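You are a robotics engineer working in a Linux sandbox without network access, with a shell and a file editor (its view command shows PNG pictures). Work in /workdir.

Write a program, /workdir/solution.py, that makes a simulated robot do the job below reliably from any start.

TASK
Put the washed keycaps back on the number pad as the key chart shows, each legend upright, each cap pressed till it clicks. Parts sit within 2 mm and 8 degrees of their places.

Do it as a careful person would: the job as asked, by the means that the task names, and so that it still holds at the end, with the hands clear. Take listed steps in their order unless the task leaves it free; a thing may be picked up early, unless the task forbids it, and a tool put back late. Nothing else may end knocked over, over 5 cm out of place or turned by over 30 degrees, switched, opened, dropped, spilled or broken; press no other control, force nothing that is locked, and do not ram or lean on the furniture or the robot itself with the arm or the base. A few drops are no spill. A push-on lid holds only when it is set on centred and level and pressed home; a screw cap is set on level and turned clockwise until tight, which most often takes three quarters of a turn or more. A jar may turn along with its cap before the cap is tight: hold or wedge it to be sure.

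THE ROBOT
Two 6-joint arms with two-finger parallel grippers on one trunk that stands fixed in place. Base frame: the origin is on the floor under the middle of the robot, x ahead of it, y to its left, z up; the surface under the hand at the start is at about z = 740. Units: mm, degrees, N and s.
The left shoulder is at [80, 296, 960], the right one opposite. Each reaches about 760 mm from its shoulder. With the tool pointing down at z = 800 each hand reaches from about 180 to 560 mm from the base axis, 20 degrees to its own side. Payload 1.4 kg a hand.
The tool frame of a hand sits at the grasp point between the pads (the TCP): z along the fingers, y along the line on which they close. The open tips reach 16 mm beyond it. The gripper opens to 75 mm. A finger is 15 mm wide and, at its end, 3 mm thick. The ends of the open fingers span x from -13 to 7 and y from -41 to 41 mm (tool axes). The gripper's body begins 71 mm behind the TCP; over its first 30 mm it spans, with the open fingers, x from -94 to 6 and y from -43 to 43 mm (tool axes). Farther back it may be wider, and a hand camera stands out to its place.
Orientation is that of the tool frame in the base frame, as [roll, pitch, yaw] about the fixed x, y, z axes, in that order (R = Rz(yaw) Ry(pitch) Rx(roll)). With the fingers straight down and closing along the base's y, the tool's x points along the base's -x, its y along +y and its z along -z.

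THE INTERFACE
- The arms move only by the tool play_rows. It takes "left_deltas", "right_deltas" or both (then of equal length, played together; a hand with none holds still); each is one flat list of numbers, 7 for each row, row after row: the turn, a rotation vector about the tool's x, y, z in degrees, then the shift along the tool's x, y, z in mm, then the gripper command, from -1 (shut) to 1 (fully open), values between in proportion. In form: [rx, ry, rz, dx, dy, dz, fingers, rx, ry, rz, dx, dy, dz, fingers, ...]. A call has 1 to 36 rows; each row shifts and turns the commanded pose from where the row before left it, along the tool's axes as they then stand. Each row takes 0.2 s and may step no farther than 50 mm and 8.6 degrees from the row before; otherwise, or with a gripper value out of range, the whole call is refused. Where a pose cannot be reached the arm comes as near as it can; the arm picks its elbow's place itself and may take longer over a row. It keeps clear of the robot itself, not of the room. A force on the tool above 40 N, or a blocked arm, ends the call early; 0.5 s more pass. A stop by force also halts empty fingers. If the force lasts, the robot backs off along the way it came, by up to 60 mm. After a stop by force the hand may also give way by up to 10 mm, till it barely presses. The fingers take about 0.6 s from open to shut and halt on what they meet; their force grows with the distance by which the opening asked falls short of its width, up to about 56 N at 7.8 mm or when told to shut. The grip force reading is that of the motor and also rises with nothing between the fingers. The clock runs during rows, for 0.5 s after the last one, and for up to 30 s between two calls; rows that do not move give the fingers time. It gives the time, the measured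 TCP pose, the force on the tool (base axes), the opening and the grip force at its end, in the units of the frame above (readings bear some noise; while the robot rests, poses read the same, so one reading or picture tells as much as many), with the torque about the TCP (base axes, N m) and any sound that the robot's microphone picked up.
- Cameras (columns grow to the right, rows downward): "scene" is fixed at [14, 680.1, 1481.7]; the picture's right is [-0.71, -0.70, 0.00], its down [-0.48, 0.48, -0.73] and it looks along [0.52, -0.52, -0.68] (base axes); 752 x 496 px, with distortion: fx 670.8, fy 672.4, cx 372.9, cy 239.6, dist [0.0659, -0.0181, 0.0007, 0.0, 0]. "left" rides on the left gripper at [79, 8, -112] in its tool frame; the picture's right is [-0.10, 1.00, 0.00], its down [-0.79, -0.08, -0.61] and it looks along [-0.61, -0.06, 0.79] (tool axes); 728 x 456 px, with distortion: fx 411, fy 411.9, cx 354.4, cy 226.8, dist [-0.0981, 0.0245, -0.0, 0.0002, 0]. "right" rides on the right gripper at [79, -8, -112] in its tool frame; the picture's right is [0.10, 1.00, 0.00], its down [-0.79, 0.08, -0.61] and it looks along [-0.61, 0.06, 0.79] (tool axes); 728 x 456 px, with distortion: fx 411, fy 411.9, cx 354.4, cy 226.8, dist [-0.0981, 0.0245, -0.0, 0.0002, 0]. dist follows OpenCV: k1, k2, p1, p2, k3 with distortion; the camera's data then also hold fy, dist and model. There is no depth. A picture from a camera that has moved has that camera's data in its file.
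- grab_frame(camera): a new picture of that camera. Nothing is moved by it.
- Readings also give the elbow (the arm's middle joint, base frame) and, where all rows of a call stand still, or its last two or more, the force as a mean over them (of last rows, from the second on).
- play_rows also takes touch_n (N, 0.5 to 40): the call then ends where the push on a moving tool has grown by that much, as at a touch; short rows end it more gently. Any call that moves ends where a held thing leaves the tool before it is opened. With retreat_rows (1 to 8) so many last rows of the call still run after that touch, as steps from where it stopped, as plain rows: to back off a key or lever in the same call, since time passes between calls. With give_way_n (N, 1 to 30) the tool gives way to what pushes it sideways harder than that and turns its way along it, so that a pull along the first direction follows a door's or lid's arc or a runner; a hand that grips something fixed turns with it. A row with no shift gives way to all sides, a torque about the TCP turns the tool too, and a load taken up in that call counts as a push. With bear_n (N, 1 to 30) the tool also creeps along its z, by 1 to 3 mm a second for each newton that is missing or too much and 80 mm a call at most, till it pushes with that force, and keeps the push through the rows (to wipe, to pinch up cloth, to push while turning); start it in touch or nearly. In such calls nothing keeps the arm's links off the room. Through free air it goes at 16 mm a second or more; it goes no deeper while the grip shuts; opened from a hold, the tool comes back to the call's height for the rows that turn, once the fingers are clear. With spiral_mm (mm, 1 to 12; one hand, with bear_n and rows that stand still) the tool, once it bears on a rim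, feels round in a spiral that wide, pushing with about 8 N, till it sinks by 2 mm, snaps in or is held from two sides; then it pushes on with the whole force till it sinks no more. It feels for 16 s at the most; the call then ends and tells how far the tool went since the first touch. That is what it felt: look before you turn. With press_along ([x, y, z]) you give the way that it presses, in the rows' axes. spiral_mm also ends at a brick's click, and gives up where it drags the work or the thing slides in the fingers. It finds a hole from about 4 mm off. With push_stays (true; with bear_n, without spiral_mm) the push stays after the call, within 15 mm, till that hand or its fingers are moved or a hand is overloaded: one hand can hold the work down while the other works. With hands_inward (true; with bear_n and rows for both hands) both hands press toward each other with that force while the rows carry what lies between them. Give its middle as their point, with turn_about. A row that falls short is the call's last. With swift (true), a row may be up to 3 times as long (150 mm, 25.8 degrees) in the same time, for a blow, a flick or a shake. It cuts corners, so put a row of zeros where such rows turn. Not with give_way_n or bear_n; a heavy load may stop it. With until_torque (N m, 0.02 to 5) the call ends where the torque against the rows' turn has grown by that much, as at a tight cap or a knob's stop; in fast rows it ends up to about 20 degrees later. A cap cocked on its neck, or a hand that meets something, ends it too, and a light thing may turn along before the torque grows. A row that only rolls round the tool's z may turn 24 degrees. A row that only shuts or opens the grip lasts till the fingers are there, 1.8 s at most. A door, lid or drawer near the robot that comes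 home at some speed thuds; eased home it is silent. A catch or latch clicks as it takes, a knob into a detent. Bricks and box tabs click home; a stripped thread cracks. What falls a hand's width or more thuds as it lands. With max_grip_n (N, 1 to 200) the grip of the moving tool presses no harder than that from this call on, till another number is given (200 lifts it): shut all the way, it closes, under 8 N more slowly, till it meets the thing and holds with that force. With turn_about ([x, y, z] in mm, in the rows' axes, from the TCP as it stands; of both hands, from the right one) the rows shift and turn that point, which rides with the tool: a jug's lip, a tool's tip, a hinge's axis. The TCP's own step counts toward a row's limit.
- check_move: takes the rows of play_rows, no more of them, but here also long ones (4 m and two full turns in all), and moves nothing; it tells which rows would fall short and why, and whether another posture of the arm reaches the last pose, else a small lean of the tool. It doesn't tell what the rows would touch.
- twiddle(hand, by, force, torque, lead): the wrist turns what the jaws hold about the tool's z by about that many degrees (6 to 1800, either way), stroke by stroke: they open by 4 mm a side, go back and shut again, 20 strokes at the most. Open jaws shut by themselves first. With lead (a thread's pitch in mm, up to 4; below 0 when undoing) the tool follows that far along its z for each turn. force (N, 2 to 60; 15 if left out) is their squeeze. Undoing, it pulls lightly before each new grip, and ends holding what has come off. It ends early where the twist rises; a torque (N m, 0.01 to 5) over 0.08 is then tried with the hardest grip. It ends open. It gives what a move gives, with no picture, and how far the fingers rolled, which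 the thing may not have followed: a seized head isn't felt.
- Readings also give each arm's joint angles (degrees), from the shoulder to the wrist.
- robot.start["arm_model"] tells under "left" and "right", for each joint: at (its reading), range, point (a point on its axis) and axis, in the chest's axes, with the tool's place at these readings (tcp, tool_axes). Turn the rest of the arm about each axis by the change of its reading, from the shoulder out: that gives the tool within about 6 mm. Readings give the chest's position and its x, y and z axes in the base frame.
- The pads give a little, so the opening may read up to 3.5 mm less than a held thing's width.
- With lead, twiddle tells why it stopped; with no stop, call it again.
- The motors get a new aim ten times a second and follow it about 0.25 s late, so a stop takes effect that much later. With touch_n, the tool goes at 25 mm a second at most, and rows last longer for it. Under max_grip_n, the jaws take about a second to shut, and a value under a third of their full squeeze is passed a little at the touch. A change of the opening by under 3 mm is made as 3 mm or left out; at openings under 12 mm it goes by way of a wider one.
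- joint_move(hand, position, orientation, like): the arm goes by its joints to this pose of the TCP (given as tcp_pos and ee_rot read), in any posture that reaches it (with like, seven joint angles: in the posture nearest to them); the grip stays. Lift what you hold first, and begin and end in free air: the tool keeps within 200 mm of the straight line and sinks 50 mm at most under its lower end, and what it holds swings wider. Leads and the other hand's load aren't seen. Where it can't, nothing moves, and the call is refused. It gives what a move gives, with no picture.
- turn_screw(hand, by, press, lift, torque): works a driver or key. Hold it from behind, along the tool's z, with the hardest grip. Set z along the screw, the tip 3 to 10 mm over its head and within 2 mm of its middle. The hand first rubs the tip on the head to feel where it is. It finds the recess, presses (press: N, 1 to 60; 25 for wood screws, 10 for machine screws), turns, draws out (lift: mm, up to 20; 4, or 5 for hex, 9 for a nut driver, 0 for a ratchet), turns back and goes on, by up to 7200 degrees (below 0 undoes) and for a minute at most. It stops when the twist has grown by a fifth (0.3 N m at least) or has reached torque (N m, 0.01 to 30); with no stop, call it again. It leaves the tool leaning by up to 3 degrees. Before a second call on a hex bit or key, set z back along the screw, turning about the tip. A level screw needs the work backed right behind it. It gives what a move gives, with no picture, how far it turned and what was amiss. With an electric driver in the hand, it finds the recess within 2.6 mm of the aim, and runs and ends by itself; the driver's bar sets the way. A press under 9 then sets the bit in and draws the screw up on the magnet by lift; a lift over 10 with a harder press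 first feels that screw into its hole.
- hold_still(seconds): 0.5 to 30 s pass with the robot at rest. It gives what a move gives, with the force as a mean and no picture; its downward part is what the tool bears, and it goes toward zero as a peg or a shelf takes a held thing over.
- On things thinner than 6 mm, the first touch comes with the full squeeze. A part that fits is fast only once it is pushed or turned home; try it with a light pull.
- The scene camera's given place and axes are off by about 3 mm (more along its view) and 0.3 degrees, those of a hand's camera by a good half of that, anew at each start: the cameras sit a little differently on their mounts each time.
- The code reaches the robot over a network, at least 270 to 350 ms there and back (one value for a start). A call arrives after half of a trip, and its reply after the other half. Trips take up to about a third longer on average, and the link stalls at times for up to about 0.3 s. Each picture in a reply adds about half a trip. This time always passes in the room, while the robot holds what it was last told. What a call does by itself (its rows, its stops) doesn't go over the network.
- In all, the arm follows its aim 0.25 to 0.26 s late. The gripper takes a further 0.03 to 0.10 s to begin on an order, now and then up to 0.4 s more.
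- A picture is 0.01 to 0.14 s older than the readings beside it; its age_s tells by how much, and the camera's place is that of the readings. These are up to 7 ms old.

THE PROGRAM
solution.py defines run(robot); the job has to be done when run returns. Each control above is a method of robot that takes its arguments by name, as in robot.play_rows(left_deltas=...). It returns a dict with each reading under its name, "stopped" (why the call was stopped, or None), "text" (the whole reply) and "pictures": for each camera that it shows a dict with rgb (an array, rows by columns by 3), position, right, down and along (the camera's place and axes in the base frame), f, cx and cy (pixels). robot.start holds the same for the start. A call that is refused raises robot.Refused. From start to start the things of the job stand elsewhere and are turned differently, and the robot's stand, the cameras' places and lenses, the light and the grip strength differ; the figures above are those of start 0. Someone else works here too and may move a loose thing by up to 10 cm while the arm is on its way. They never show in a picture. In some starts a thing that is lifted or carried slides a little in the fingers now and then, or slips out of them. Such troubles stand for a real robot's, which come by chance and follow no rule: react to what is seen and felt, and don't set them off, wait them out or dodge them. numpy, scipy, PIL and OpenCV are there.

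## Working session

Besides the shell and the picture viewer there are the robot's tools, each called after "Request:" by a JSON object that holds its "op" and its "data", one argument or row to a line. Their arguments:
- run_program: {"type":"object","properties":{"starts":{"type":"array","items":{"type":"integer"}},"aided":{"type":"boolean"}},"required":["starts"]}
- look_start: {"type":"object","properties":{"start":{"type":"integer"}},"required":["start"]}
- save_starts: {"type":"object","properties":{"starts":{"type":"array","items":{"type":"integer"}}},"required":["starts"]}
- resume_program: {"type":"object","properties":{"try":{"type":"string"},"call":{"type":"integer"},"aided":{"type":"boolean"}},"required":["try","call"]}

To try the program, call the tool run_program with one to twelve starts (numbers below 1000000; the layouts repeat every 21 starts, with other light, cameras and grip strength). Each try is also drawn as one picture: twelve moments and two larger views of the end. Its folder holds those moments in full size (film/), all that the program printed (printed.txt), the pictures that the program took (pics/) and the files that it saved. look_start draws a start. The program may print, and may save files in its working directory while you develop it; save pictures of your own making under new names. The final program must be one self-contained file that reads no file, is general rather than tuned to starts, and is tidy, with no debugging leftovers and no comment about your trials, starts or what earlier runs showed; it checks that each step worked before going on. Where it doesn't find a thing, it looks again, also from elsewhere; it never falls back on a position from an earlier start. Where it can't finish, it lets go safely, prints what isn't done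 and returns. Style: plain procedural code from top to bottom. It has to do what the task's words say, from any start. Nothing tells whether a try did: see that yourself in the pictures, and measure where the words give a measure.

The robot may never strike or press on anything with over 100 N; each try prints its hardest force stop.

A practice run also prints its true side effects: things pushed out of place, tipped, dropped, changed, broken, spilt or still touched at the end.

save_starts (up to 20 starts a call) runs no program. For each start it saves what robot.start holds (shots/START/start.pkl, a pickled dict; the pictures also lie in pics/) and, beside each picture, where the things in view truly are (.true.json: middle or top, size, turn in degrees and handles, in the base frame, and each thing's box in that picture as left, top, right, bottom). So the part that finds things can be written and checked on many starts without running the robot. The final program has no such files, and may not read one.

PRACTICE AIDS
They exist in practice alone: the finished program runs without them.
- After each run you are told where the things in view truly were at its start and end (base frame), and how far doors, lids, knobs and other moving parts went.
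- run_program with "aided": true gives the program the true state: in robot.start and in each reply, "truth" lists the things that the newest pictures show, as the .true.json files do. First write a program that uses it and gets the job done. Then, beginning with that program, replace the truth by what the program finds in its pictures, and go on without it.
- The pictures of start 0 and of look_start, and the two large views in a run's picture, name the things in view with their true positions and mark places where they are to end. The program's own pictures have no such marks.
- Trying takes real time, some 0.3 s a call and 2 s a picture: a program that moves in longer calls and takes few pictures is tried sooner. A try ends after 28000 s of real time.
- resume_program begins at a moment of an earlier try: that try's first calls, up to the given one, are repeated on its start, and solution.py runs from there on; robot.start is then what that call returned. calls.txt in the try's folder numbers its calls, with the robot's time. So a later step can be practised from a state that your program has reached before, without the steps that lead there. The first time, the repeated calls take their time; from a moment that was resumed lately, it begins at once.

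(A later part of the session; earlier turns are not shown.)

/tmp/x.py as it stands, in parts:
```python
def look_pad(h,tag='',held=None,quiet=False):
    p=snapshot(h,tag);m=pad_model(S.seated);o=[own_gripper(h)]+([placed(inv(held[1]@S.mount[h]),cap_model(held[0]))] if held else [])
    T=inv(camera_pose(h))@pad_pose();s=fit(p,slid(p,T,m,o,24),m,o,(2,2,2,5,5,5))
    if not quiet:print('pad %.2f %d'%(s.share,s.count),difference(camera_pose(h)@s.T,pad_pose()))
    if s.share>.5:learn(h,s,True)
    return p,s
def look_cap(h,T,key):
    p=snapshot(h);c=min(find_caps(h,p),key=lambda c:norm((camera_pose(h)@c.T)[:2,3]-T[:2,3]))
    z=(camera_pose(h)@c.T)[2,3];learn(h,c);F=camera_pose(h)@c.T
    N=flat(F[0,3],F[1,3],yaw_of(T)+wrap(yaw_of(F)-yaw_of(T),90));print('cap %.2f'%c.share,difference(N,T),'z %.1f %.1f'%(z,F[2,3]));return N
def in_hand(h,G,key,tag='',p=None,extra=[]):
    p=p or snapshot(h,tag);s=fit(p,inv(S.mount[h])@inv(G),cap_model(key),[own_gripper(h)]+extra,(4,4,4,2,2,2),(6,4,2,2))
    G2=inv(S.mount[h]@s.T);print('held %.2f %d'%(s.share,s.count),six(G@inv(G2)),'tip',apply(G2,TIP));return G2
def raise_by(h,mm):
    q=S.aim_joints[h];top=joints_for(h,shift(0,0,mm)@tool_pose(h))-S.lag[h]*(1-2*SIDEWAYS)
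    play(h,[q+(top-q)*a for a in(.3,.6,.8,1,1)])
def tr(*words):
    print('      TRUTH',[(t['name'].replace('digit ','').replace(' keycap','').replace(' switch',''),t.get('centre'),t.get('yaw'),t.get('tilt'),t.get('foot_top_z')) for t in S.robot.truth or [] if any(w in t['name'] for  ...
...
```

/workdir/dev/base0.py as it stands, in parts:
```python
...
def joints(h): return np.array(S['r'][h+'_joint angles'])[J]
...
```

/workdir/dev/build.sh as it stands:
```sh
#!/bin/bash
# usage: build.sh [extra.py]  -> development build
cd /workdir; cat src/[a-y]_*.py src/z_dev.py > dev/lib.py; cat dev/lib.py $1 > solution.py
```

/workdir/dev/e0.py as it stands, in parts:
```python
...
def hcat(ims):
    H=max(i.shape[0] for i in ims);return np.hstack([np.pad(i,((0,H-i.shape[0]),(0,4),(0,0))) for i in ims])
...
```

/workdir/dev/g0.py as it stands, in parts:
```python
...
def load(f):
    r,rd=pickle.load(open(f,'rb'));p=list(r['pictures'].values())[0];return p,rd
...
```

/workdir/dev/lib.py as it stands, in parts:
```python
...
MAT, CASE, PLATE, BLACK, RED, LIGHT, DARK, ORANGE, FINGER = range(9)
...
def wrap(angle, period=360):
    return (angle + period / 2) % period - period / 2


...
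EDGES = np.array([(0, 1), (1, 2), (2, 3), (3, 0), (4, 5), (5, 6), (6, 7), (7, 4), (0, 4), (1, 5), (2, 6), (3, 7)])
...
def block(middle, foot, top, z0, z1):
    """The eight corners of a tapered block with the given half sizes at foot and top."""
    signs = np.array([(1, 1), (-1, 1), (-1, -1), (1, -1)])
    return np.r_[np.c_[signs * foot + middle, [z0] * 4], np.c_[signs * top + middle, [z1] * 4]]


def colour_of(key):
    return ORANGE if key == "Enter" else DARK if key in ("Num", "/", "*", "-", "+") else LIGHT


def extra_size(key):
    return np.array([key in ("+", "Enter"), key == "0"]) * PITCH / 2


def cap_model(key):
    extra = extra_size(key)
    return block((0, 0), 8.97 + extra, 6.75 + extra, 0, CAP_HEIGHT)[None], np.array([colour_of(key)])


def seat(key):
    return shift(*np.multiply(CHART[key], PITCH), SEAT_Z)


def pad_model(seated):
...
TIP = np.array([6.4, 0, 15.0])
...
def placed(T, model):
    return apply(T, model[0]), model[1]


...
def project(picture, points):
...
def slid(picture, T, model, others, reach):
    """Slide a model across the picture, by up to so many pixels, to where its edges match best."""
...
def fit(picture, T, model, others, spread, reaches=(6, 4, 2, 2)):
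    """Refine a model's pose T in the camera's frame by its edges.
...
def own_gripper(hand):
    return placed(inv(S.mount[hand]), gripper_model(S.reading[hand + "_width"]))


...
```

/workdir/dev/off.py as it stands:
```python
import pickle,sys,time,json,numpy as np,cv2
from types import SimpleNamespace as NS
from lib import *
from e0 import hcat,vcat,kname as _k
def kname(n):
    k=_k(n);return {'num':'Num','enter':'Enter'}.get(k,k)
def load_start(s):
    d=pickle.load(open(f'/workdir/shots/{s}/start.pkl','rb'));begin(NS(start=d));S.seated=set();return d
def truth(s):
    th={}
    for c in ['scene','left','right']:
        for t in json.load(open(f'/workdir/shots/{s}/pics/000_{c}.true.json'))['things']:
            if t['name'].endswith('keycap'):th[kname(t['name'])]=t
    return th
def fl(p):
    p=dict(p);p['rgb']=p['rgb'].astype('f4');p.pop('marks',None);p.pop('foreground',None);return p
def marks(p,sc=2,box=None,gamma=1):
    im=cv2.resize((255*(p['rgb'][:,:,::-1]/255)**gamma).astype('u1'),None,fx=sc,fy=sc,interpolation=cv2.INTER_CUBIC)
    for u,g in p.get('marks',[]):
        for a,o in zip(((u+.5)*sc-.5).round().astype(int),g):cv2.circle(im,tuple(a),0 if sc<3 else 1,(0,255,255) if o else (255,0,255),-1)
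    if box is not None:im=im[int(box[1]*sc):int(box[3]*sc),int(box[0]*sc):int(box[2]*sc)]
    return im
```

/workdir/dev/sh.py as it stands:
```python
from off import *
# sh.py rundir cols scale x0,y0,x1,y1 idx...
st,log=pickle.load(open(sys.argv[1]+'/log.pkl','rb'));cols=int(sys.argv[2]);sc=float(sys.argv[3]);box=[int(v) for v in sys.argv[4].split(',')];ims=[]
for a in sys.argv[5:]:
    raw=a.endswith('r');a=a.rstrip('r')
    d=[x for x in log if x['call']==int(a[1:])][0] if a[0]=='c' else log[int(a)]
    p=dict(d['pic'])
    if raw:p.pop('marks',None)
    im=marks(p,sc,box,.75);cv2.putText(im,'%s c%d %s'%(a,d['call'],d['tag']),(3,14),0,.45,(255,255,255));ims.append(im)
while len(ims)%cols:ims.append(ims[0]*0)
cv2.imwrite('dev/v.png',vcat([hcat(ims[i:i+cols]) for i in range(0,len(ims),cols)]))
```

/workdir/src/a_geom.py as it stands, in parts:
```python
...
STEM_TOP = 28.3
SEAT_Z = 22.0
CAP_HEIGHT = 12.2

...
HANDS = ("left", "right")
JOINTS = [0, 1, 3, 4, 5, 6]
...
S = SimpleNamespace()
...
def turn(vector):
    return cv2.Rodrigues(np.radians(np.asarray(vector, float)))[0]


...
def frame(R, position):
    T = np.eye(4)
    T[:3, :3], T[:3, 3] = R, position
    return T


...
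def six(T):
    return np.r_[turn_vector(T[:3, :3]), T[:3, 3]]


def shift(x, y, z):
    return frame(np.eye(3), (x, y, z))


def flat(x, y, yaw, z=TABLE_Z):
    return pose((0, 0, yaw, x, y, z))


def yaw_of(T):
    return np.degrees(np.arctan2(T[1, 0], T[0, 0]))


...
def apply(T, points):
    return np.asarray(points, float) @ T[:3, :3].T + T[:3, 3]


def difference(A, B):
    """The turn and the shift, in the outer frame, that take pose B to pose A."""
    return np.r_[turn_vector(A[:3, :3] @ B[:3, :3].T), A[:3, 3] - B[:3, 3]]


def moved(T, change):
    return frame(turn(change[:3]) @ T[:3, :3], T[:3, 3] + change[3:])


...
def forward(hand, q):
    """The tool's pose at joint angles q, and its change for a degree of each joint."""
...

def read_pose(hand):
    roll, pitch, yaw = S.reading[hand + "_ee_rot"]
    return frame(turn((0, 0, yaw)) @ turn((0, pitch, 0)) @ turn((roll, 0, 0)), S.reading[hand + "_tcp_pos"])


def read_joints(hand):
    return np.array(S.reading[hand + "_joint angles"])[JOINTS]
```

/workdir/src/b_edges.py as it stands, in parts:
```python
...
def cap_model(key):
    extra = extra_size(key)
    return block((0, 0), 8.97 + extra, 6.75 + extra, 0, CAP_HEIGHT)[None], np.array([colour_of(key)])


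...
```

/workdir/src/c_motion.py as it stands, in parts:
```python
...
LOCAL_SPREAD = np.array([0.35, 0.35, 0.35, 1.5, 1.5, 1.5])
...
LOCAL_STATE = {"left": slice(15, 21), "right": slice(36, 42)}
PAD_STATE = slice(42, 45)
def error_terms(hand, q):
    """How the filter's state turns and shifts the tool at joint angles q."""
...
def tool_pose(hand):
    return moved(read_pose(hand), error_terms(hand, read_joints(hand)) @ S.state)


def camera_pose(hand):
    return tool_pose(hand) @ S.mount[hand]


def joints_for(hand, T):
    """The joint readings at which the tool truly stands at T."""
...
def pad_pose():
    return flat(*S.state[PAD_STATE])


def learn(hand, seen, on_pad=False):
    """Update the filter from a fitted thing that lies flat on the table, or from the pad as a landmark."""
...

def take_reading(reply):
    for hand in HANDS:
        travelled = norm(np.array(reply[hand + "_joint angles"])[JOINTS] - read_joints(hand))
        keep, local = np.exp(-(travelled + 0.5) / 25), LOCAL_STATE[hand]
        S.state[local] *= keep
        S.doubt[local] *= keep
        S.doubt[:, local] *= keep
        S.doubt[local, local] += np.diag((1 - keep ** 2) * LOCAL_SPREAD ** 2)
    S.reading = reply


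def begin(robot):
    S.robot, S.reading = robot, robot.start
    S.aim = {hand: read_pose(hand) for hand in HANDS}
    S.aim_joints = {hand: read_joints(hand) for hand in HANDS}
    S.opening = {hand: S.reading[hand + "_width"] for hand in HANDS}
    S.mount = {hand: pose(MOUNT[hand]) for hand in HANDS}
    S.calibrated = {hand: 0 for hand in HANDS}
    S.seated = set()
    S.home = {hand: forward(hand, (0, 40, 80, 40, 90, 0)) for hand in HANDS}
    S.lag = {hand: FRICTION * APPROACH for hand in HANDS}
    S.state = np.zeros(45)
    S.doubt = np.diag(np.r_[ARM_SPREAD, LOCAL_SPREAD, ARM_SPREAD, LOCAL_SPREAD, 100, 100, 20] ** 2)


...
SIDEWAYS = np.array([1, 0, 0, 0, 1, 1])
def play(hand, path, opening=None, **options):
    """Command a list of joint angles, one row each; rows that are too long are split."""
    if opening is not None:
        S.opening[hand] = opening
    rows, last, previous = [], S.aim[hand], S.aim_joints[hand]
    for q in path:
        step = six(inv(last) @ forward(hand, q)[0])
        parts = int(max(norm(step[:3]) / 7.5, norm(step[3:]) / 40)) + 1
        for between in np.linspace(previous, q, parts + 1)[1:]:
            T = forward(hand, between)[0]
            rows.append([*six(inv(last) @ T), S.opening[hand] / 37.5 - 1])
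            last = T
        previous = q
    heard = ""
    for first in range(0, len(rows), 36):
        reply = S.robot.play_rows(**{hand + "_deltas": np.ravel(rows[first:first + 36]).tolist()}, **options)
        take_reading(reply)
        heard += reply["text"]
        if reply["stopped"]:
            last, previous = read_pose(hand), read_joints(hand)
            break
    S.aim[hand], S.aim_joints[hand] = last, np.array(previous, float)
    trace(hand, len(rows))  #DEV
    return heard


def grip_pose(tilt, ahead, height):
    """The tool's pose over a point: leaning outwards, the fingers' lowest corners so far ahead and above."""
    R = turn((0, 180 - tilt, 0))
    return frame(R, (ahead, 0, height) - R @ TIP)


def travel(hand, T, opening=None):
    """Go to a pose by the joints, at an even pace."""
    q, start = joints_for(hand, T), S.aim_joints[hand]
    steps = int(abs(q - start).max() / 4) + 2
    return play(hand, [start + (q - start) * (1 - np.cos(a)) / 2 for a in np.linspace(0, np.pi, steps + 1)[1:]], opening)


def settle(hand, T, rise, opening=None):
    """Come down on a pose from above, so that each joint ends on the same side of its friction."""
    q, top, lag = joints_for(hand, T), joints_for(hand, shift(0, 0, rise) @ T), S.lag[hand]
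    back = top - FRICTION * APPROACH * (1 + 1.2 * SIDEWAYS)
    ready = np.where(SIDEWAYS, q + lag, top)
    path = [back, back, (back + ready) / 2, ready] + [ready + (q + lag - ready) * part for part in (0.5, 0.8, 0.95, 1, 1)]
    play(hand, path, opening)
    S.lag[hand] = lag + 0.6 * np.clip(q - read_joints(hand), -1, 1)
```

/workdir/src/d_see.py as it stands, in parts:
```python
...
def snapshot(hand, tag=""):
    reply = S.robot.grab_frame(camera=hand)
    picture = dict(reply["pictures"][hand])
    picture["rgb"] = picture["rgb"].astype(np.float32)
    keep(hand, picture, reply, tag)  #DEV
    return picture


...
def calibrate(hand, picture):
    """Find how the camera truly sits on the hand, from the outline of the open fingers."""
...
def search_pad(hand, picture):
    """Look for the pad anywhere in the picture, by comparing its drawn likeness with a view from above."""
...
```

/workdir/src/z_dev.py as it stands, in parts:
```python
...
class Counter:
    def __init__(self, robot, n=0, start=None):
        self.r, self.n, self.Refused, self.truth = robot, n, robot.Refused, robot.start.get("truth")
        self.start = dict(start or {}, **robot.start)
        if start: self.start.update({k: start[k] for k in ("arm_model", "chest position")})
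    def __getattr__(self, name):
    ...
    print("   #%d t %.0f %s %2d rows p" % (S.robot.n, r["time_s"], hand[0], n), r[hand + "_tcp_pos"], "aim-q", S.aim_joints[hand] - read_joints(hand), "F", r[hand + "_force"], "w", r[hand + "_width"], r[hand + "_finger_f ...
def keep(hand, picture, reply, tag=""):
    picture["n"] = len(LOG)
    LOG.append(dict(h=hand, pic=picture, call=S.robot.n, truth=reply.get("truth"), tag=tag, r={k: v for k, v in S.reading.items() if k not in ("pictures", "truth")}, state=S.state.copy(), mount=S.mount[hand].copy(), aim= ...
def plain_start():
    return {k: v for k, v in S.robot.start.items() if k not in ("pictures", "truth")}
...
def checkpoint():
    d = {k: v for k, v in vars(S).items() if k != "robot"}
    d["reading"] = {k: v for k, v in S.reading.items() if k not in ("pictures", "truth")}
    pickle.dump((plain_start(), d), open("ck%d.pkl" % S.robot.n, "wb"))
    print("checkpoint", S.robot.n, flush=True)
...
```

```bash
cd /workdir && python3 - <<'E'
s=open('src/a_geom.py').read()
a=s.index('def read_pose');b=len(s)
s=s[:a]+'''def read_pose(reply, hand):
    roll, pitch, yaw = reply[hand + "_ee_rot"]
    return frame(turn((0, 0, yaw)) @ turn((0, pitch, 0)) @ turn((roll, 0, 0)), reply[hand + "_tcp_pos"])


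def read_camera(picture):
    return frame(np.c_[picture["right"], picture["down"], picture["along"]], picture["position"])


'''
s=s.replace('SEAT_Z = 22.0','SEAT_Z = 24.0')
open('src/a_geom.py','w').write(s)
s=open('src/c_motion.py').read()
s=s.replace('moved(read_pose(hand), error_terms(hand, read_joints(hand)) @ S.state)','moved(S.read[hand], error_terms(hand, S.joints[hand]) @ S.state)')
s=s.replace('error_terms(hand, read_joints(hand))','error_terms(hand, S.joints[hand])')
a=s.index('def take_reading');b=s.index('    S.opening = {')
s=s[:a]+'''def take_pose(hand, T, q):
    """Note a new reading of the tool's pose; what was learnt locally fades with the way gone."""
    at, J = forward(hand, q)
    q = q + np.linalg.solve(J, difference(T, at))
    keep, local = np.exp(-(norm(q - S.joints[hand]) + 0.2) / 25), LOCAL_STATE[hand]
    S.state[local] *= keep
    S.doubt[local] *= keep
    S.doubt[:, local] *= keep
    S.doubt[local, local] += np.diag((1 - keep ** 2) * LOCAL_SPREAD ** 2)
    S.read[hand], S.joints[hand] = T, q


def take_reading(reply):
    S.reading = reply
    for hand in HANDS:
        take_pose(hand, read_pose(reply, hand), np.array(reply[hand + "_joint angles"])[JOINTS])


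def begin(robot):
    S.robot, S.reading = robot, robot.start
    S.read = {hand: read_pose(robot.start, hand) for hand in HANDS}
    S.joints = {hand: np.array(robot.start[hand + "_joint angles"])[JOINTS] for hand in HANDS}
    S.given_mount = {hand: inv(S.read[hand]) @ read_camera(robot.start["pictures"][hand]) for hand in HANDS}
    S.aim, S.aim_joints = dict(S.read), dict(S.joints)
'''+s[b:]
s=s.replace('read_pose(hand), read_joints(hand)','S.read[hand], S.joints[hand]').replace('read_joints(hand)','S.joints[hand]').replace('lag + 0.6 *','lag + 0.3 *')
open('src/c_motion.py','w').write(s)
s=open('src/d_see.py').read()
s=s.replace('''    keep(hand''','''    take_pose(hand, read_camera(picture) @ inv(S.given_mount[hand]), S.joints[hand])
    keep(hand''')
open('src/d_see.py','w').write(s)
s=open('src/z_dev.py').read()
s=s.replace('read_joints(hand)','S.joints[hand]').replace('seated=set(S.seated))','seated=set(S.seated), read=S.read[hand], q=S.joints[hand])').replace('''if k not in ("pictures", "truth")}
def dump''','''if k not in ("truth",)}
def dump''').replace('for k in ("arm_model", "chest position")','for k in ("arm_model", "chest position", "pictures")')
open('src/z_dev.py','w').write(s)
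E
dev/build.sh; cat > dev/t4.py <<'E'
from off import *
for s in range(0,20,3):
    d=load_start(s);print([six(S.given_mount[h]) for h in HANDS], np.round(d['pictures']['left']['right'],5),d['pictures']['left']['position'])
E
python3 dev/t4.py
cat > dev/x2.py <<'E'
def main(robot):
    begin(Counter(robot));h='left';key='3'
    p=dict(robot.start['pictures'][h]);p['rgb']=p['rgb'].astype('f4');calibrate(h,p)
    travel(h,flat(470,120,-20)@grip_pose(10,0,130))
    p=snapshot(h);s=search_pad(h,p);T=camera_pose(h)@s.T;S.state[PAD_STATE]=T[0,3],T[1,3],yaw_of(T);learn(h,s,True)
    travel(h,pad_pose()@grip_pose(28,0,70));look_pad(h)
    C=flat(542,310,-12);G=grip_pose(28,-2,7.5)
    travel(h,shift(0,0,50)@C@G,40);C=look_cap(h,C,key)
    settle(h,shift(0,0,15)@C@G,12);C=look_cap(h,C,key)
    settle(h,C@G,12,36);C=look_cap(h,C,key);G=inv(C)@tool_pose(h);print('tip',apply(G,TIP))
    play(h,[S.aim_joints[h]]*3,0,max_grip_n=20);G=in_hand(h,G,key)
    raise_by(h,50);G=in_hand(h,G,key)
    up=lambda z,x=0,y=0:pad_pose()@shift(x,y,z)@seat(key)@G
    travel(h,up(45));look_pad(h,held=(key,G))
    if S.reading['left_width']<10:return
    settle(h,up(16),10);p,s=look_pad(h,held=(key,G))
    S.G=G;checkpoint()
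    for x,y in((0,0),(-1.5,0),(-3,0),(-4.5,0),(-6,0),(1,0),(2,0),(3.5,0),(-2,1),(-2,2),(-2,3),(-2,-1),(-2,-2),(-2,-3)):
        settle(h,up(7,x,y),10);p,s=look_pad(h,held=(key,G),quiet=True);a=six(inv(seat(key))@inv(G@S.mount[h]@s.T))
        q=S.aim_joints[h];dq=(joints_for(h,up(0))-joints_for(h,up(9)))/9*(1-SIDEWAYS)
        play(h,[q+dq*d for d in (2,4,6,8,10,14,18,20)]);p,s=look_pad(h,held=(key,G),quiet=True);print('RES',x,y,a[2:],six(inv(seat(key))@inv(G@S.mount[h]@s.T))[2:],S.reading['left_force'],end='');tr('three');in_hand(h,G,key,p=p)
        play(h,[q+dq*d for d in (8,0,-10,-18)])
E
cat dev/xl.py dev/x2.py > /tmp/x.py; dev/build.sh /tmp/x.py
```

```text
[array([ -28.44,  -31.39,   91.83,   78.93,    7.11, -112.09]), array([ -30.55,  -27.76,   81.07,   78.68,   -7.09, -111.92])] [0.1  0.99 0.01] [ 229.7  255.1 1097.5]
[array([ -28.44,  -31.39,   91.78,   79.83,    8.22, -112.11]), array([ -30.66,  -27.72,   81.04,   78.54,   -9.1 , -111.99])] [ 0.11  0.99 -0.01] [ 227.8  135.2 1070.7]
[array([ -28.49,  -31.37,   91.75,   78.13,    7.97, -112.01]), array([ -30.59,  -27.72,   81.11,   80.06,   -8.08, -111.67])] [0.11 0.99 0.01] [ 219.8  312.8 1070.2]
[array([ -28.59,  -31.38,   91.77,   79.63,    8.48, -111.63]), array([ -30.71,  -27.77,   81.14,   78.61,   -8.67, -111.83])] [0.09 1.   0.  ] [ 191.6  458.5 1125.8]
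[array([ -28.48,  -31.29,   91.79,   78.92,    8.51, -112.61]), array([ -30.59,  -27.68,   81.12,   79.12,   -8.23, -112.16])] [0.09 1.   0.01] [ 165.5  491.  1111.7]
[array([ -28.37,  -31.38,   91.6 ,   79.42,    8.9 , -112.14]), array([ -30.51,  -27.74,   80.94,   78.63,   -8.6 , -111.64])] [0.08 1.   0.01] [ 155.2  501.2 1097.6]
[array([ -28.47,  -31.48,   91.76,   79.61,    8.04, -112.02]), array([ -30.55,  -27.79,   81.15,   78.36,   -8.38, -112.52])] [0.09 1.   0.01] [ 188.8  460.3 1103.9]
```

Request:
{"op": "run_program", "data": {
  "starts": [0],
  "aided": true
}}

```text
start 0: the program ran to its end; ended at 28 s after 16 calls; force stops 0; side effects: none; picture: runs/012_start0/film.png
truly, at the start (base frame, mm): num lock keycap middle [635.0, 254.0, 746.0], turned 15.0 degrees; slash keycap middle [377.0, 325.0, 746.0], turned 52.0 degrees; star keycap middle [479.0, 14.0, 746.0], turned -69.0 degrees; minus keycap middle [410.0, 136.0, 746.0], turned -19.0 degrees; digit seven keycap middle [592.0, -151.0, 746.0], turned 129.0 degrees; digit eight keycap middle [533.0, 415.0, 746.0], turned -42.0 degrees; digit nine keycap middle [354.0, 164.0, 746.0], turned 82.0 degrees; plus keycap middle [273.0, 6.0, 746.0], turned 119.0 degrees; digit four keycap middle [642.0, 459.0, 746.0], turned 68.0 degrees; digit five keycap middle [565.0, -191.0, 746.0], turned -156.0 degrees; digit six keycap middle [453.0, 396.0, 746.0], turned -145.0 degrees; digit one keycap middle [352.0, 258.0, 746.0], turned -70.0 degrees; digit two keycap middle [518.0, 38.0, 746.0], turned -160.0 degrees; digit three keycap middle [542.0, 310.0, 746.0], turned -102.0 degrees; enter keycap middle [513.0, 242.0, 746.0], turned -4.0 degrees; digit zero keycap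 middle [399.0, 227.0, 746.0], turned -49.0 degrees
truly, at the end (base frame, mm): num lock keycap middle [635.0, 254.0, 746.0], turned 15.0 degrees; slash keycap middle [377.0, 325.0, 746.0], turned 52.0 degrees; star keycap middle [479.0, 14.0, 746.0], turned -69.0 degrees; minus keycap middle [410.0, 136.0, 746.0], turned -19.0 degrees; digit seven keycap middle [592.0, -151.0, 746.0], turned 129.0 degrees; digit eight keycap middle [533.0, 415.0, 746.0], turned -42.0 degrees; digit nine keycap middle [354.0, 164.0, 746.0], turned 82.0 degrees; plus keycap middle [273.0, 6.0, 746.0], turned 119.0 degrees; digit four keycap middle [642.0, 459.0, 746.0], turned 68.0 degrees; digit five keycap middle [565.0, -191.0, 746.0], turned -156.0 degrees; digit six keycap middle [453.0, 396.0, 746.0], turned -145.0 degrees; digit one keycap middle [352.0, 258.0, 746.0], turned -70.0 degrees; digit two keycap middle [518.0, 38.0, 746.0], turned -160.0 degrees; digit three keycap middle [552.0, 308.0, 746.0], turned -104.0 degrees; enter keycap middle [513.0, 242.0, 746.0], turned -4.0 degrees; digit zero keycap middle [399.0, 227.0, 746.0], turned -49.0 degrees
   #1 t 3 l 11 rows p [468.7, 122.8, 891.8] aim-q [ 0.43  1.82 -1.77 -0.02  0.42 -0.46] F [-9.6, 5.0, -1.3] w 75.0 0.1 
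   #3 t 8 l 12 rows p [512.1, 141.0, 815.7] aim-q [-0.33 -1.89  0.92 -1.12  0.8   0.67] F [7.9, -4.6, -1.6] w 75.0 0.1 
pad 0.89 1106 [-0.95 -0.33  0.34  4.45  1.09  7.05]
   #5 t 11 l 10 rows p [535.6, 310.3, 811.2] aim-q [-0.37 -1.66  0.57 -0.76 -0.75 -0.82] F [7.4, 0.2, -2.5] w 39.9 0.0 
cap 0.96 [ 0.    0.    1.12 -1.49  2.72  0.  ] z 743.5 740.6
   #7 t 15 l  9 rows p [537.5, 313.8, 786.9] aim-q [ 0.24  1.36  0.45 -0.31  0.17  0.4 ] F [-0.3, 2.6, 2.5] w 39.9 0.1 
cap 0.98 [ 0.    0.    1.45 -1.61 -2.24  0.  ] z 738.7 739.5
   #9 t 18 l  9 rows p [535.0, 312.5, 770.9] aim-q [ 0.42  1.41  0.37 -0.59  0.34  0.4 ] F [0.2, 0.6, 3.6] w 35.9 0.0 
cap 0.86 [ 0.    0.   -2.34 -0.38 -0.24  0.  ] z 739.3 739.8
tip [-4.67 -0.1   5.55]
   #11 t 22 l  3 rows p [534.4, 312.1, 768.9] aim-q [ 0.34  1.2   0.22 -0.32  0.24  0.42] F [-2.4, 0.6, 4.8] w 14.9 16.5 
held 0.23 12 [-0.86  0.46  1.06 -0.14 -0.16 -0.16] tip [-4.57  0.06  5.67]
   #13 t 24 l  5 rows p [533.5, 312.5, 809.2] aim-q [0. 0. 0. 0. 0. 0.] F [0.7, 0.6, 0.0] w 0.0 0.1 ['stopped in row 4 (left hand): the held thing left the tool; the commanded pose is now the measured one']
held 0.05 2 [-0.19  0.04  0.24  0.08  0.61  0.17] tip [-4.66 -0.55  5.49]
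   #15 t 27 l 10 rows p [493.2, 136.8, 824.8] aim-q [ 0.38 -1.55 -0.74  0.97  0.95  1.15] F [2.8, -0.8, -3.7] w 0.0 0.0 
pad 0.87 892 [-0.31 -0.07 -0.16 -1.08 -2.49  0.33]
```

```bash
cd /workdir && grep -v '^   #' runs/012_start0/printed.txt | cut -c1-200
```

```text
pad 0.89 1106 [-0.95 -0.33  0.34  4.45  1.09  7.05]
cap 0.96 [ 0.    0.    1.12 -1.49  2.72  0.  ] z 743.5 740.6
cap 0.98 [ 0.    0.    1.45 -1.61 -2.24  0.  ] z 738.7 739.5
cap 0.86 [ 0.    0.   -2.34 -0.38 -0.24  0.  ] z 739.3 739.8
tip [-4.67 -0.1   5.55]
held 0.23 12 [-0.86  0.46  1.06 -0.14 -0.16 -0.16] tip [-4.57  0.06  5.67]
held 0.05 2 [-0.19  0.04  0.24  0.08  0.61  0.17] tip [-4.66 -0.55  5.49]
pad 0.87 892 [-0.31 -0.07 -0.16 -1.08 -2.49  0.33]
```

```bash
cd /workdir && rm -f dev/v.png; python3 dev/sh.py runs/012_start0 3 2.6 280,90,440,260 c10r c12r c14r
```

```text
(no output)
```

View /workdir/dev/v.png

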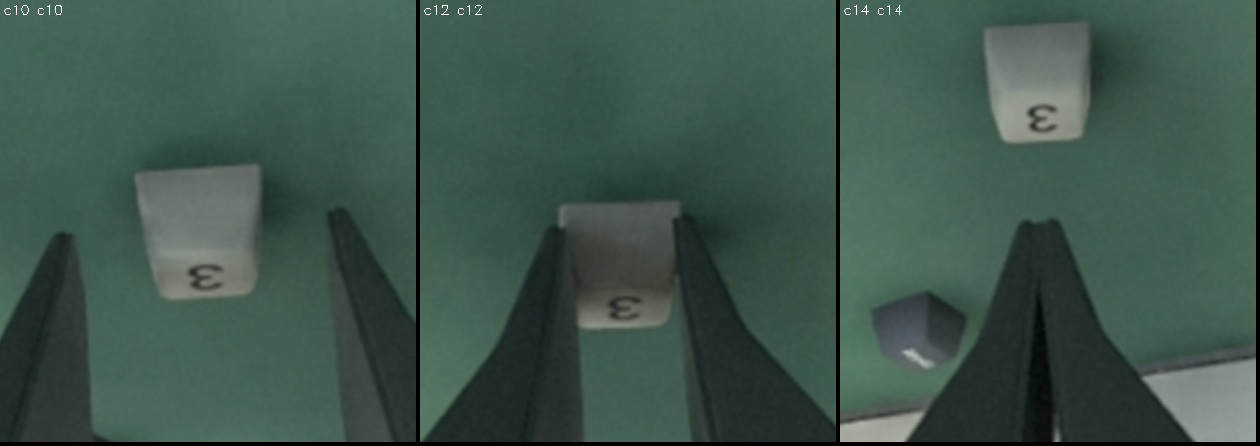

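```bash
cd /workdir && cat > dev/t5.py <<'E'
from off import *
load_start(0);h='left';ims=[]
for run,c,z in(('009',51,25),('011',41,21),('011',43,24),('011',33,21)):
    st,log=pickle.load(open(f'runs/{run}_start0/log.pkl','rb'))
    d=[x for x in log if x['call']==c+(1 if run=='011' else 0) or (run=='011' and x['call']==c)][0]
    take_reading(d['r']);S.state=d['state'];S.mount[h]=d['mount'];p=fl(d['pic'])
    T=inv(camera_pose(h))@pad_pose();m=pad_model(set());cs=shift(0,0,z-24)@seat('3')
    o=[own_gripper(h),placed(T@cs,cap_model('3'))]
    s=fit(p,slid(p,T,m,o,24),m,o,(2,2,2,5,5,5));s=fit(p,s.T,m,[own_gripper(h),placed(s.T@cs,cap_model('3'))],(2,2,2,5,5,5),(2,2));p['marks']=p['marks'][-1:]
    c1=fit(p,s.T@cs,cap_model('3'),[own_gripper(h),placed(s.T,m)],(.1,.1,1,3,3,3),(3,2,2))
    print(run,d['call'],s.share,c1.share,six(inv(s.T@cs)@c1.T),'pad sd',np.sqrt(np.diag(inv(s.information))))
    p.pop('marks');pts=project(p,apply(s.T@cs,cap_model('3')[0][0]));b=(pts.min(0)-12).astype(int);sc=8
    im=marks(p,sc,None,.7)
    for a,e in EDGES:cv2.line(im,tuple(((pts[a]+.5)*sc).astype(int)),tuple(((pts[e]+.5)*sc).astype(int)),(0,255,255),1)
    ims.append(im[b[1]*sc:(b[1]+78)*sc,b[0]*sc:(b[0]+76)*sc])
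cv2.imwrite('dev/v.png',hcat([ims[0],ims[2]]))
E
rm dev/v.png;python3 dev/t5.py
```

```text
009 51 0.7908113391984359 0.4444444444444444 [-0.   -0.    0.33 -2.16  0.62  1.55] pad sd [0.08 0.07 0.05 0.11 0.03 0.07]
011 41 0.7713697219361483 0.45652173913043476 [ 0.   -0.    0.08 -2.63 -0.45  1.43] pad sd [0.07 0.07 0.05 0.11 0.03 0.07]
011 43 0.7715988083416088 0.4666666666666667 [ 0.   -0.   -0.03 -2.44 -0.46  1.32] pad sd [0.07 0.07 0.05 0.11 0.03 0.07]
011 33 0.7628865979381443 0.5227272727272727 [ 0.   -0.   -0.06 -2.69  0.03  1.44] pad sd [0.07 0.07 0.05 0.11 0.03 0.07]
```

View /workdir/dev/v.png

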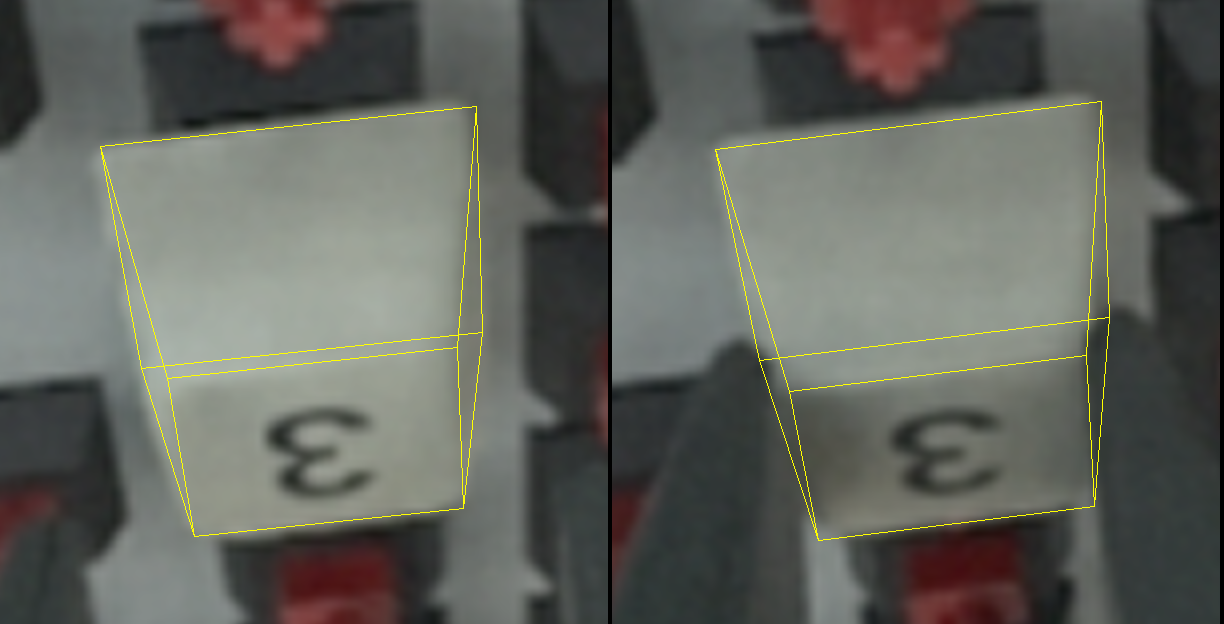

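```bash
cd /workdir && cat > dev/t6.py <<'E'
from off import *
import lib
load_start(0);h='left'
def L(run):return {x['call']:x for x in pickle.load(open(f'runs/{run}_start0/log.pkl','rb'))[1]}
l9=L('009');l11=L('011');l8=L('008');G=pickle.load(open('runs/009_start0/ck26.pkl','rb'))[1]['G']
def use(d):
    take_reading(d['r']);S.state=d['state'];S.mount[h]=d['mount'];return fl(d['pic'])
p=use(l11[41]);T=inv(camera_pose(h))@pad_pose();m=pad_model(set());o=[own_gripper(h),placed(inv(G@S.mount[h]),cap_model('3'))]
P=fit(p,slid(p,T,m,o,24),m,o,(2,2,2,5,5,5)).T
st,l4=pickle.load(open('runs/004_start0/log.pkl','rb'));th=truth(0);views=[];M=S.mount[h]
for i in [0]+list(range(33,46)):
    if i==36:continue
    take_reading(l4[i]['r']);S.state=np.zeros(45);p=fl(l4[i]['pic']);s=search_pad(h,p);cam=flat(522.7,149.5,.4)@inv(s.T);views.append((p,cam))
for foot,top,H in((8.97,6.75,12.2),(9,6.75,12.5),(9,7,12.5),(9,6.5,12.5),(9,7,12.2),(9.1,6.8,12.4)):
    cm=lambda k:(block((0,0),foot+extra_size(k),top+extra_size(k),0,H)[None],np.array([colour_of(k)]))
    out=[]
    for c in(16,18):
        p=use(l9[c]);T=inv(G@S.mount[h])
        for _ in range(3):s=fit(p,T,cm('3'),[own_gripper(h)],(.5,.5,.5,3,3,3),(3,2,2));T=s.T
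        out.append((round(s.share,2),six(inv(P@seat('3'))@s.T)[[1,3,4,5]]))
    print(foot,top,H,out)
    R=[]
    for p,cam in views:
        for k,t in th.items():
            C=flat(*t['centre'][:2],t['yaw']+90);T=inv(cam)@C
            if not(100<T[2,3]<260):continue
            u=project(p,T[:3,3])
            if not(40<u[0]<690 and 30<u[1]<260):continue
            S.reading['left_width']=75
            for _ in range(2):s=fit(p,T,cm(k),[own_gripper(h)],(.2,.2,3,4,4,4),(4,2,2));T=s.T
            if s.share>.85 and s.count>20:
                F=cam@s.T;v=(C[:3,3]-cam[:3,3]);dist=norm(v);R.append((abs(wrap(np.degrees(np.arctan2(v[1],v[0]))-t['yaw'],90)),100*(F[:3,3]-C[:3,3])@v/dist**2,colour_of(k),np.degrees(np.arcsin(-v[2]/dist))))
    R=np.array(R)
    print('    n',len(R),'face',R[R[:,0]<15,1].mean().round(2),R[R[:,0]<15,1].std().round(2),'diag',R[R[:,0]>28,1].mean().round(2),'light/dark/or',[R[R[:,2]==c,1].mean().round(2) for c in(LIGHT,DARK,ORANGE)],'low/high',R[R[:,3]<40,1].mean().round(2),R[R[:,3]>50,1].mean().round(2))
E
python3 dev/t6.py 2>&1 | sed 's/np.float64//g; s/array//g'
```

```text
8.97 6.75 12.2 [((0.88), ([-0.67, -0.83, -0.19, -2.56])), ((0.83), ([-0.76, -0.9 , -0.2 , -2.53]))]
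    n 23 face -0.52 0.42 diag -0.63 light/dark/or [(-0.73), (-0.39), (-0.65)] low/high -0.53 -0.72
9 6.75 12.5 [((0.89), ([-0.5 ,  0.52, -0.24, -3.59])), ((0.79), ([-0.58,  0.54, -0.24, -3.61]))]
    n 23 face 0.09 0.59 diag 0.18 light/dark/or [(0.08), (0.31), (-0.02)] low/high 0.34 -0.14
9 7 12.5 [((0.94), ([-0.35,  1.08, -0.25, -4.04])), ((0.78), ([-0.48,  1.21, -0.29, -4.13]))]
    n 23 face 0.7 0.73 diag 0.94 light/dark/or [(0.9), (0.98), (0.69)] low/high 1.09 0.65
9 6.5 12.5 [((0.89), ([-0.57, -0.17, -0.21, -3.05])), ((0.75), ([-0.66, -0.16, -0.21, -3.08]))]
    n 23 face -0.46 0.52 diag -0.62 light/dark/or [(-0.76), (-0.39), (-0.69)] low/high -0.43 -0.88
9 7 12.2 [((0.96), ([-0.56, -0.12, -0.18, -3.09])), ((0.75), ([-0.66, -0.04, -0.22, -3.16]))]
    n 23 face 0.24 0.55 diag 0.26 light/dark/or [(0.22), (0.46), (0.17)] low/high 0.34 0.22
9.1 6.8 12.4 [((0.91), ([-0.62,  1.01, -0.21, -3.84])), ((0.77), ([-0.72,  1.01, -0.22, -3.85]))]
    n 23 face 0.51 0.52 diag 0.5 light/dark/or [(0.44), (0.73), (0.31)] low/high 0.64 0.29
```

```bash
cd /workdir && python3 - <<'E'
s=open('src/b_edges.py').read()
s=s.replace('8.97 + extra, 6.75 + extra','9 + extra, 6.87 + extra');open('src/b_edges.py','w').write(s)
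s=open('src/a_geom.py').read()
s=s.replace('CAP_HEIGHT = 12.2','CAP_HEIGHT = 12.3');open('src/a_geom.py','w').write(s)
s=open('src/c_motion.py').read()
s=s.replace('''    S.lag[hand] = lag + 0.3 * np.clip(q - S.joints[hand], -1, 1)
''','''    S.wanted[hand] = q
''').replace('''    S.seated = set()
''','''    S.seated, S.wanted = set(), {}
''').replace('''    rows, last, previous =''','''    S.wanted.pop(hand, None)
    rows, last, previous =''').replace('(0.5, 0.8, 0.95, 1, 1)','(0.4, 0.65, 0.82, 0.93, 1, 1)')
open('src/c_motion.py','w').write(s)
s=open('src/d_see.py').read()
s=s.replace('''    keep(hand''','''    if hand in S.wanted:
        print("      lag", S.aim_joints[hand] - S.joints[hand], "miss", difference(S.read[hand], forward(hand, S.wanted[hand])[0])[3:])  #DEV
        S.lag[hand] = S.lag[hand] + 0.3 * np.clip(S.wanted.pop(hand) - S.joints[hand], -1, 1)
    keep(hand''')
open('src/d_see.py','w').write(s)
E
sed -i 's/grip_pose(28,-2,7.5)/grip_pose(28,0,7.5)/; s/for x,y in((0,0).*/for x,y in((0,0),(-1,0),(-2,0),(-3,0),(-4,0),(1,0),(2,0),(3,0),(4,0),(0,1),(0,2),(0,3),(0,-1),(0,-2),(0,-3)):/' dev/x2.py; cat dev/xl.py dev/x2.py > /tmp/x.py; dev/build.sh /tmp/x.py
```

```text
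(no output)
```

Request:
{"op": "run_program", "data": {
  "starts": [0],
  "aided": true
}}

```text
start 0: the program ran to its end; ended at 154 s after 93 calls; force stops 0; side effects: np k3 is still touched; picture: runs/013_start0/film.png
truly, at the start (base frame, mm): num lock keycap middle [635.0, 254.0, 746.0], turned 15.0 degrees; slash keycap middle [377.0, 325.0, 746.0], turned 52.0 degrees; star keycap middle [479.0, 14.0, 746.0], turned -69.0 degrees; minus keycap middle [410.0, 136.0, 746.0], turned -19.0 degrees; digit seven keycap middle [592.0, -151.0, 746.0], turned 129.0 degrees; digit eight keycap middle [533.0, 415.0, 746.0], turned -42.0 degrees; digit nine keycap middle [354.0, 164.0, 746.0], turned 82.0 degrees; plus keycap middle [273.0, 6.0, 746.0], turned 119.0 degrees; digit four keycap middle [642.0, 459.0, 746.0], turned 68.0 degrees; digit five keycap middle [565.0, -191.0, 746.0], turned -156.0 degrees; digit six keycap middle [453.0, 396.0, 746.0], turned -145.0 degrees; digit one keycap middle [352.0, 258.0, 746.0], turned -70.0 degrees; digit two keycap middle [518.0, 38.0, 746.0], turned -160.0 degrees; digit three keycap middle [542.0, 310.0, 746.0], turned -102.0 degrees; enter keycap middle [513.0, 242.0, 746.0], turned -4.0 degrees; digit zero keycap middle [399.0, 227.0, 746.0], turned -49.0 degrees
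truly, at the end (base frame, mm): num lock keycap middle [635.0, 254.0, 746.0], turned 15.0 degrees; slash keycap middle [377.0, 325.0, 746.0], turned 52.0 degrees; star keycap middle [479.0, 14.0, 746.0], turned -69.0 degrees; minus keycap middle [410.0, 136.0, 746.0], turned -19.0 degrees; digit seven keycap middle [592.0, -151.0, 746.0], turned 129.0 degrees; digit eight keycap middle [533.0, 415.0, 746.0], turned -42.0 degrees; digit nine keycap middle [354.0, 164.0, 746.0], turned 82.0 degrees; plus keycap middle [273.0, 6.0, 746.0], turned 119.0 degrees; digit four keycap middle [642.0, 459.0, 746.0], turned 68.0 degrees; digit five keycap middle [565.0, -191.0, 746.0], turned -156.0 degrees; digit six keycap middle [453.0, 396.0, 746.0], turned -145.0 degrees; digit one keycap middle [352.0, 258.0, 746.0], turned -70.0 degrees; digit two keycap middle [518.0, 38.0, 746.0], turned -160.0 degrees; digit three keycap middle [492.0, 148.0, 767.0], turned -94.0 degrees; enter keycap middle [513.0, 242.0, 746.0], turned -4.0 degrees; digit zero keycap middle [399.0, 227.0, 746.0], turned -49.0 degrees
 [-0.03  0.04 -0.1   0.1  -0.16 -0.01] miss [ 0.72 -0.36  6.93]
   #76 t 126 l  8 rows p [494.3, 139.7, 796.2] aim-q [ 0.03  1.44  0.79 -0.97 -0.07  0.08] F [0.5, 0.4, 3.3] w 0.0 43.4 
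RES 0 3 [ 0.92  1.98  2.49 12.87] [0.9  7.28 0.78 6.82] [0.5, 0.4, 3.3]      TRUTH [('three', [492.0, 148.0, 768.0], -94.0, 0, [761.0, 774.0])]
held 0.65 34 [-0.77  0.2  -0.73 -0.3   0.22 -0.9 ] tip [-1.96 -0.14  4.76]
   #78 t 129 l  4 rows p [483.9, 144.0, 807.0] aim-q [ 0.04 -1.52 -0.91  1.   -0.11  0.06] F [0.2, 0.2, -3.9] w 0.0 43.1 
   #79 t 132 l 10 rows p [496.7, 137.3, 804.5] aim-q [ 0.37  0.96  1.   -1.    0.53  0.6 ] F [1.2, 0.5, 2.8] w 0.0 43.4 
      lag [ 0.34  0.96  0.64 -0.52  0.53  0.45] miss [7.26 0.75 7.14]
   #81 t 135 l  8 rows p [499.4, 136.3, 788.6] aim-q [0.28 1.6  0.59 0.06 0.2  0.35] F [1.1, 1.2, 4.7] w 0.0 43.1 
RES 0 -1 [ 1.35  9.98 -0.73 13.59] [ 1.53 13.85 -1.33 -0.73] [1.1, 1.2, 4.7]      TRUTH [('three', [492.0, 148.0, 767.0], -94.0, 0, [761.0, 773.0])]
held 0.62 25 [ 2.66  1.14 -1.77  0.73  2.49  1.66] tip [-2.95 -2.31  2.25]
   #83 t 137 l  4 rows p [493.7, 139.2, 801.0] aim-q [ 0.34 -1.33 -0.91  2.76  0.19  0.4 ] F [0.9, 0.4, -4.3] w 0.0 43.1 
   #84 t 140 l 10 rows p [493.9, 135.3, 804.0] aim-q [ 0.44  1.29  0.74 -0.93  0.63  0.47] F [0.6, 1.1, 3.1] w 0.0 42.8 
      lag [ 0.39  1.25  0.75 -0.88  0.58  0.34] miss [5.67 0.49 7.41]
   #86 t 143 l  8 rows p [494.3, 134.8, 794.2] aim-q [ 0.24  2.54  1.42 -2.7   0.15  0.34] F [-1.0, 1.1, 9.2] w 0.0 43.2 
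RES 0 -2 [ 1.36  8.25 -3.09 14.32] [ 1.38  8.56 -3.24  5.78] [-1.0, 1.1, 9.2]      TRUTH [('three', [492.0, 148.0, 767.0], -94.0, 1, [761.0, 773.0])]
held 0.40 19 [-4.53  0.24 -6.87 -1.89  1.24 -0.01] tip [-0.22 -1.4   3.78]
   #88 t 145 l  4 rows p [488.6, 137.3, 798.3] aim-q [ 0.22 -1.47 -0.58  1.67  0.07  0.36] F [0.9, 0.7, -3.9] w 0.0 43.1 
   #89 t 148 l 10 rows p [491.0, 134.3, 800.5] aim-q [ 0.3   1.27  0.6  -0.67  0.5   0.58] F [0.7, 0.6, 3.8] w 0.0 43.9 
      lag [ 0.29  1.29  0.52 -0.64  0.49  0.48] miss [3.43 0.09 4.7 ]
   #91 t 151 l  8 rows p [493.6, 133.9, 793.9] aim-q [ 0.12  2.89  1.25 -2.11 -0.24  0.5 ] F [-1.8, 1.1, 10.1] w 0.0 42.7 
RES 0 -3 [ 0.68  5.17 -4.   10.87] [ 0.88  8.76 -4.03  5.82] [-1.8, 1.1, 10.1]      TRUTH [('three', [492.0, 148.0, 767.0], -94.0, 1, [761.0, 773.0])]
held 0.41 19 [-1.41 -0.52 -4.68 -1.92  1.73  0.02] tip [-0.16 -1.68  3.81]
   #93 t 153 l  4 rows p [488.4, 136.7, 797.4] aim-q [ 0.13 -1.31 -0.55  2.12 -0.38  0.53] F [0.8, 0.1, -3.5] w 0.0 43.4
```

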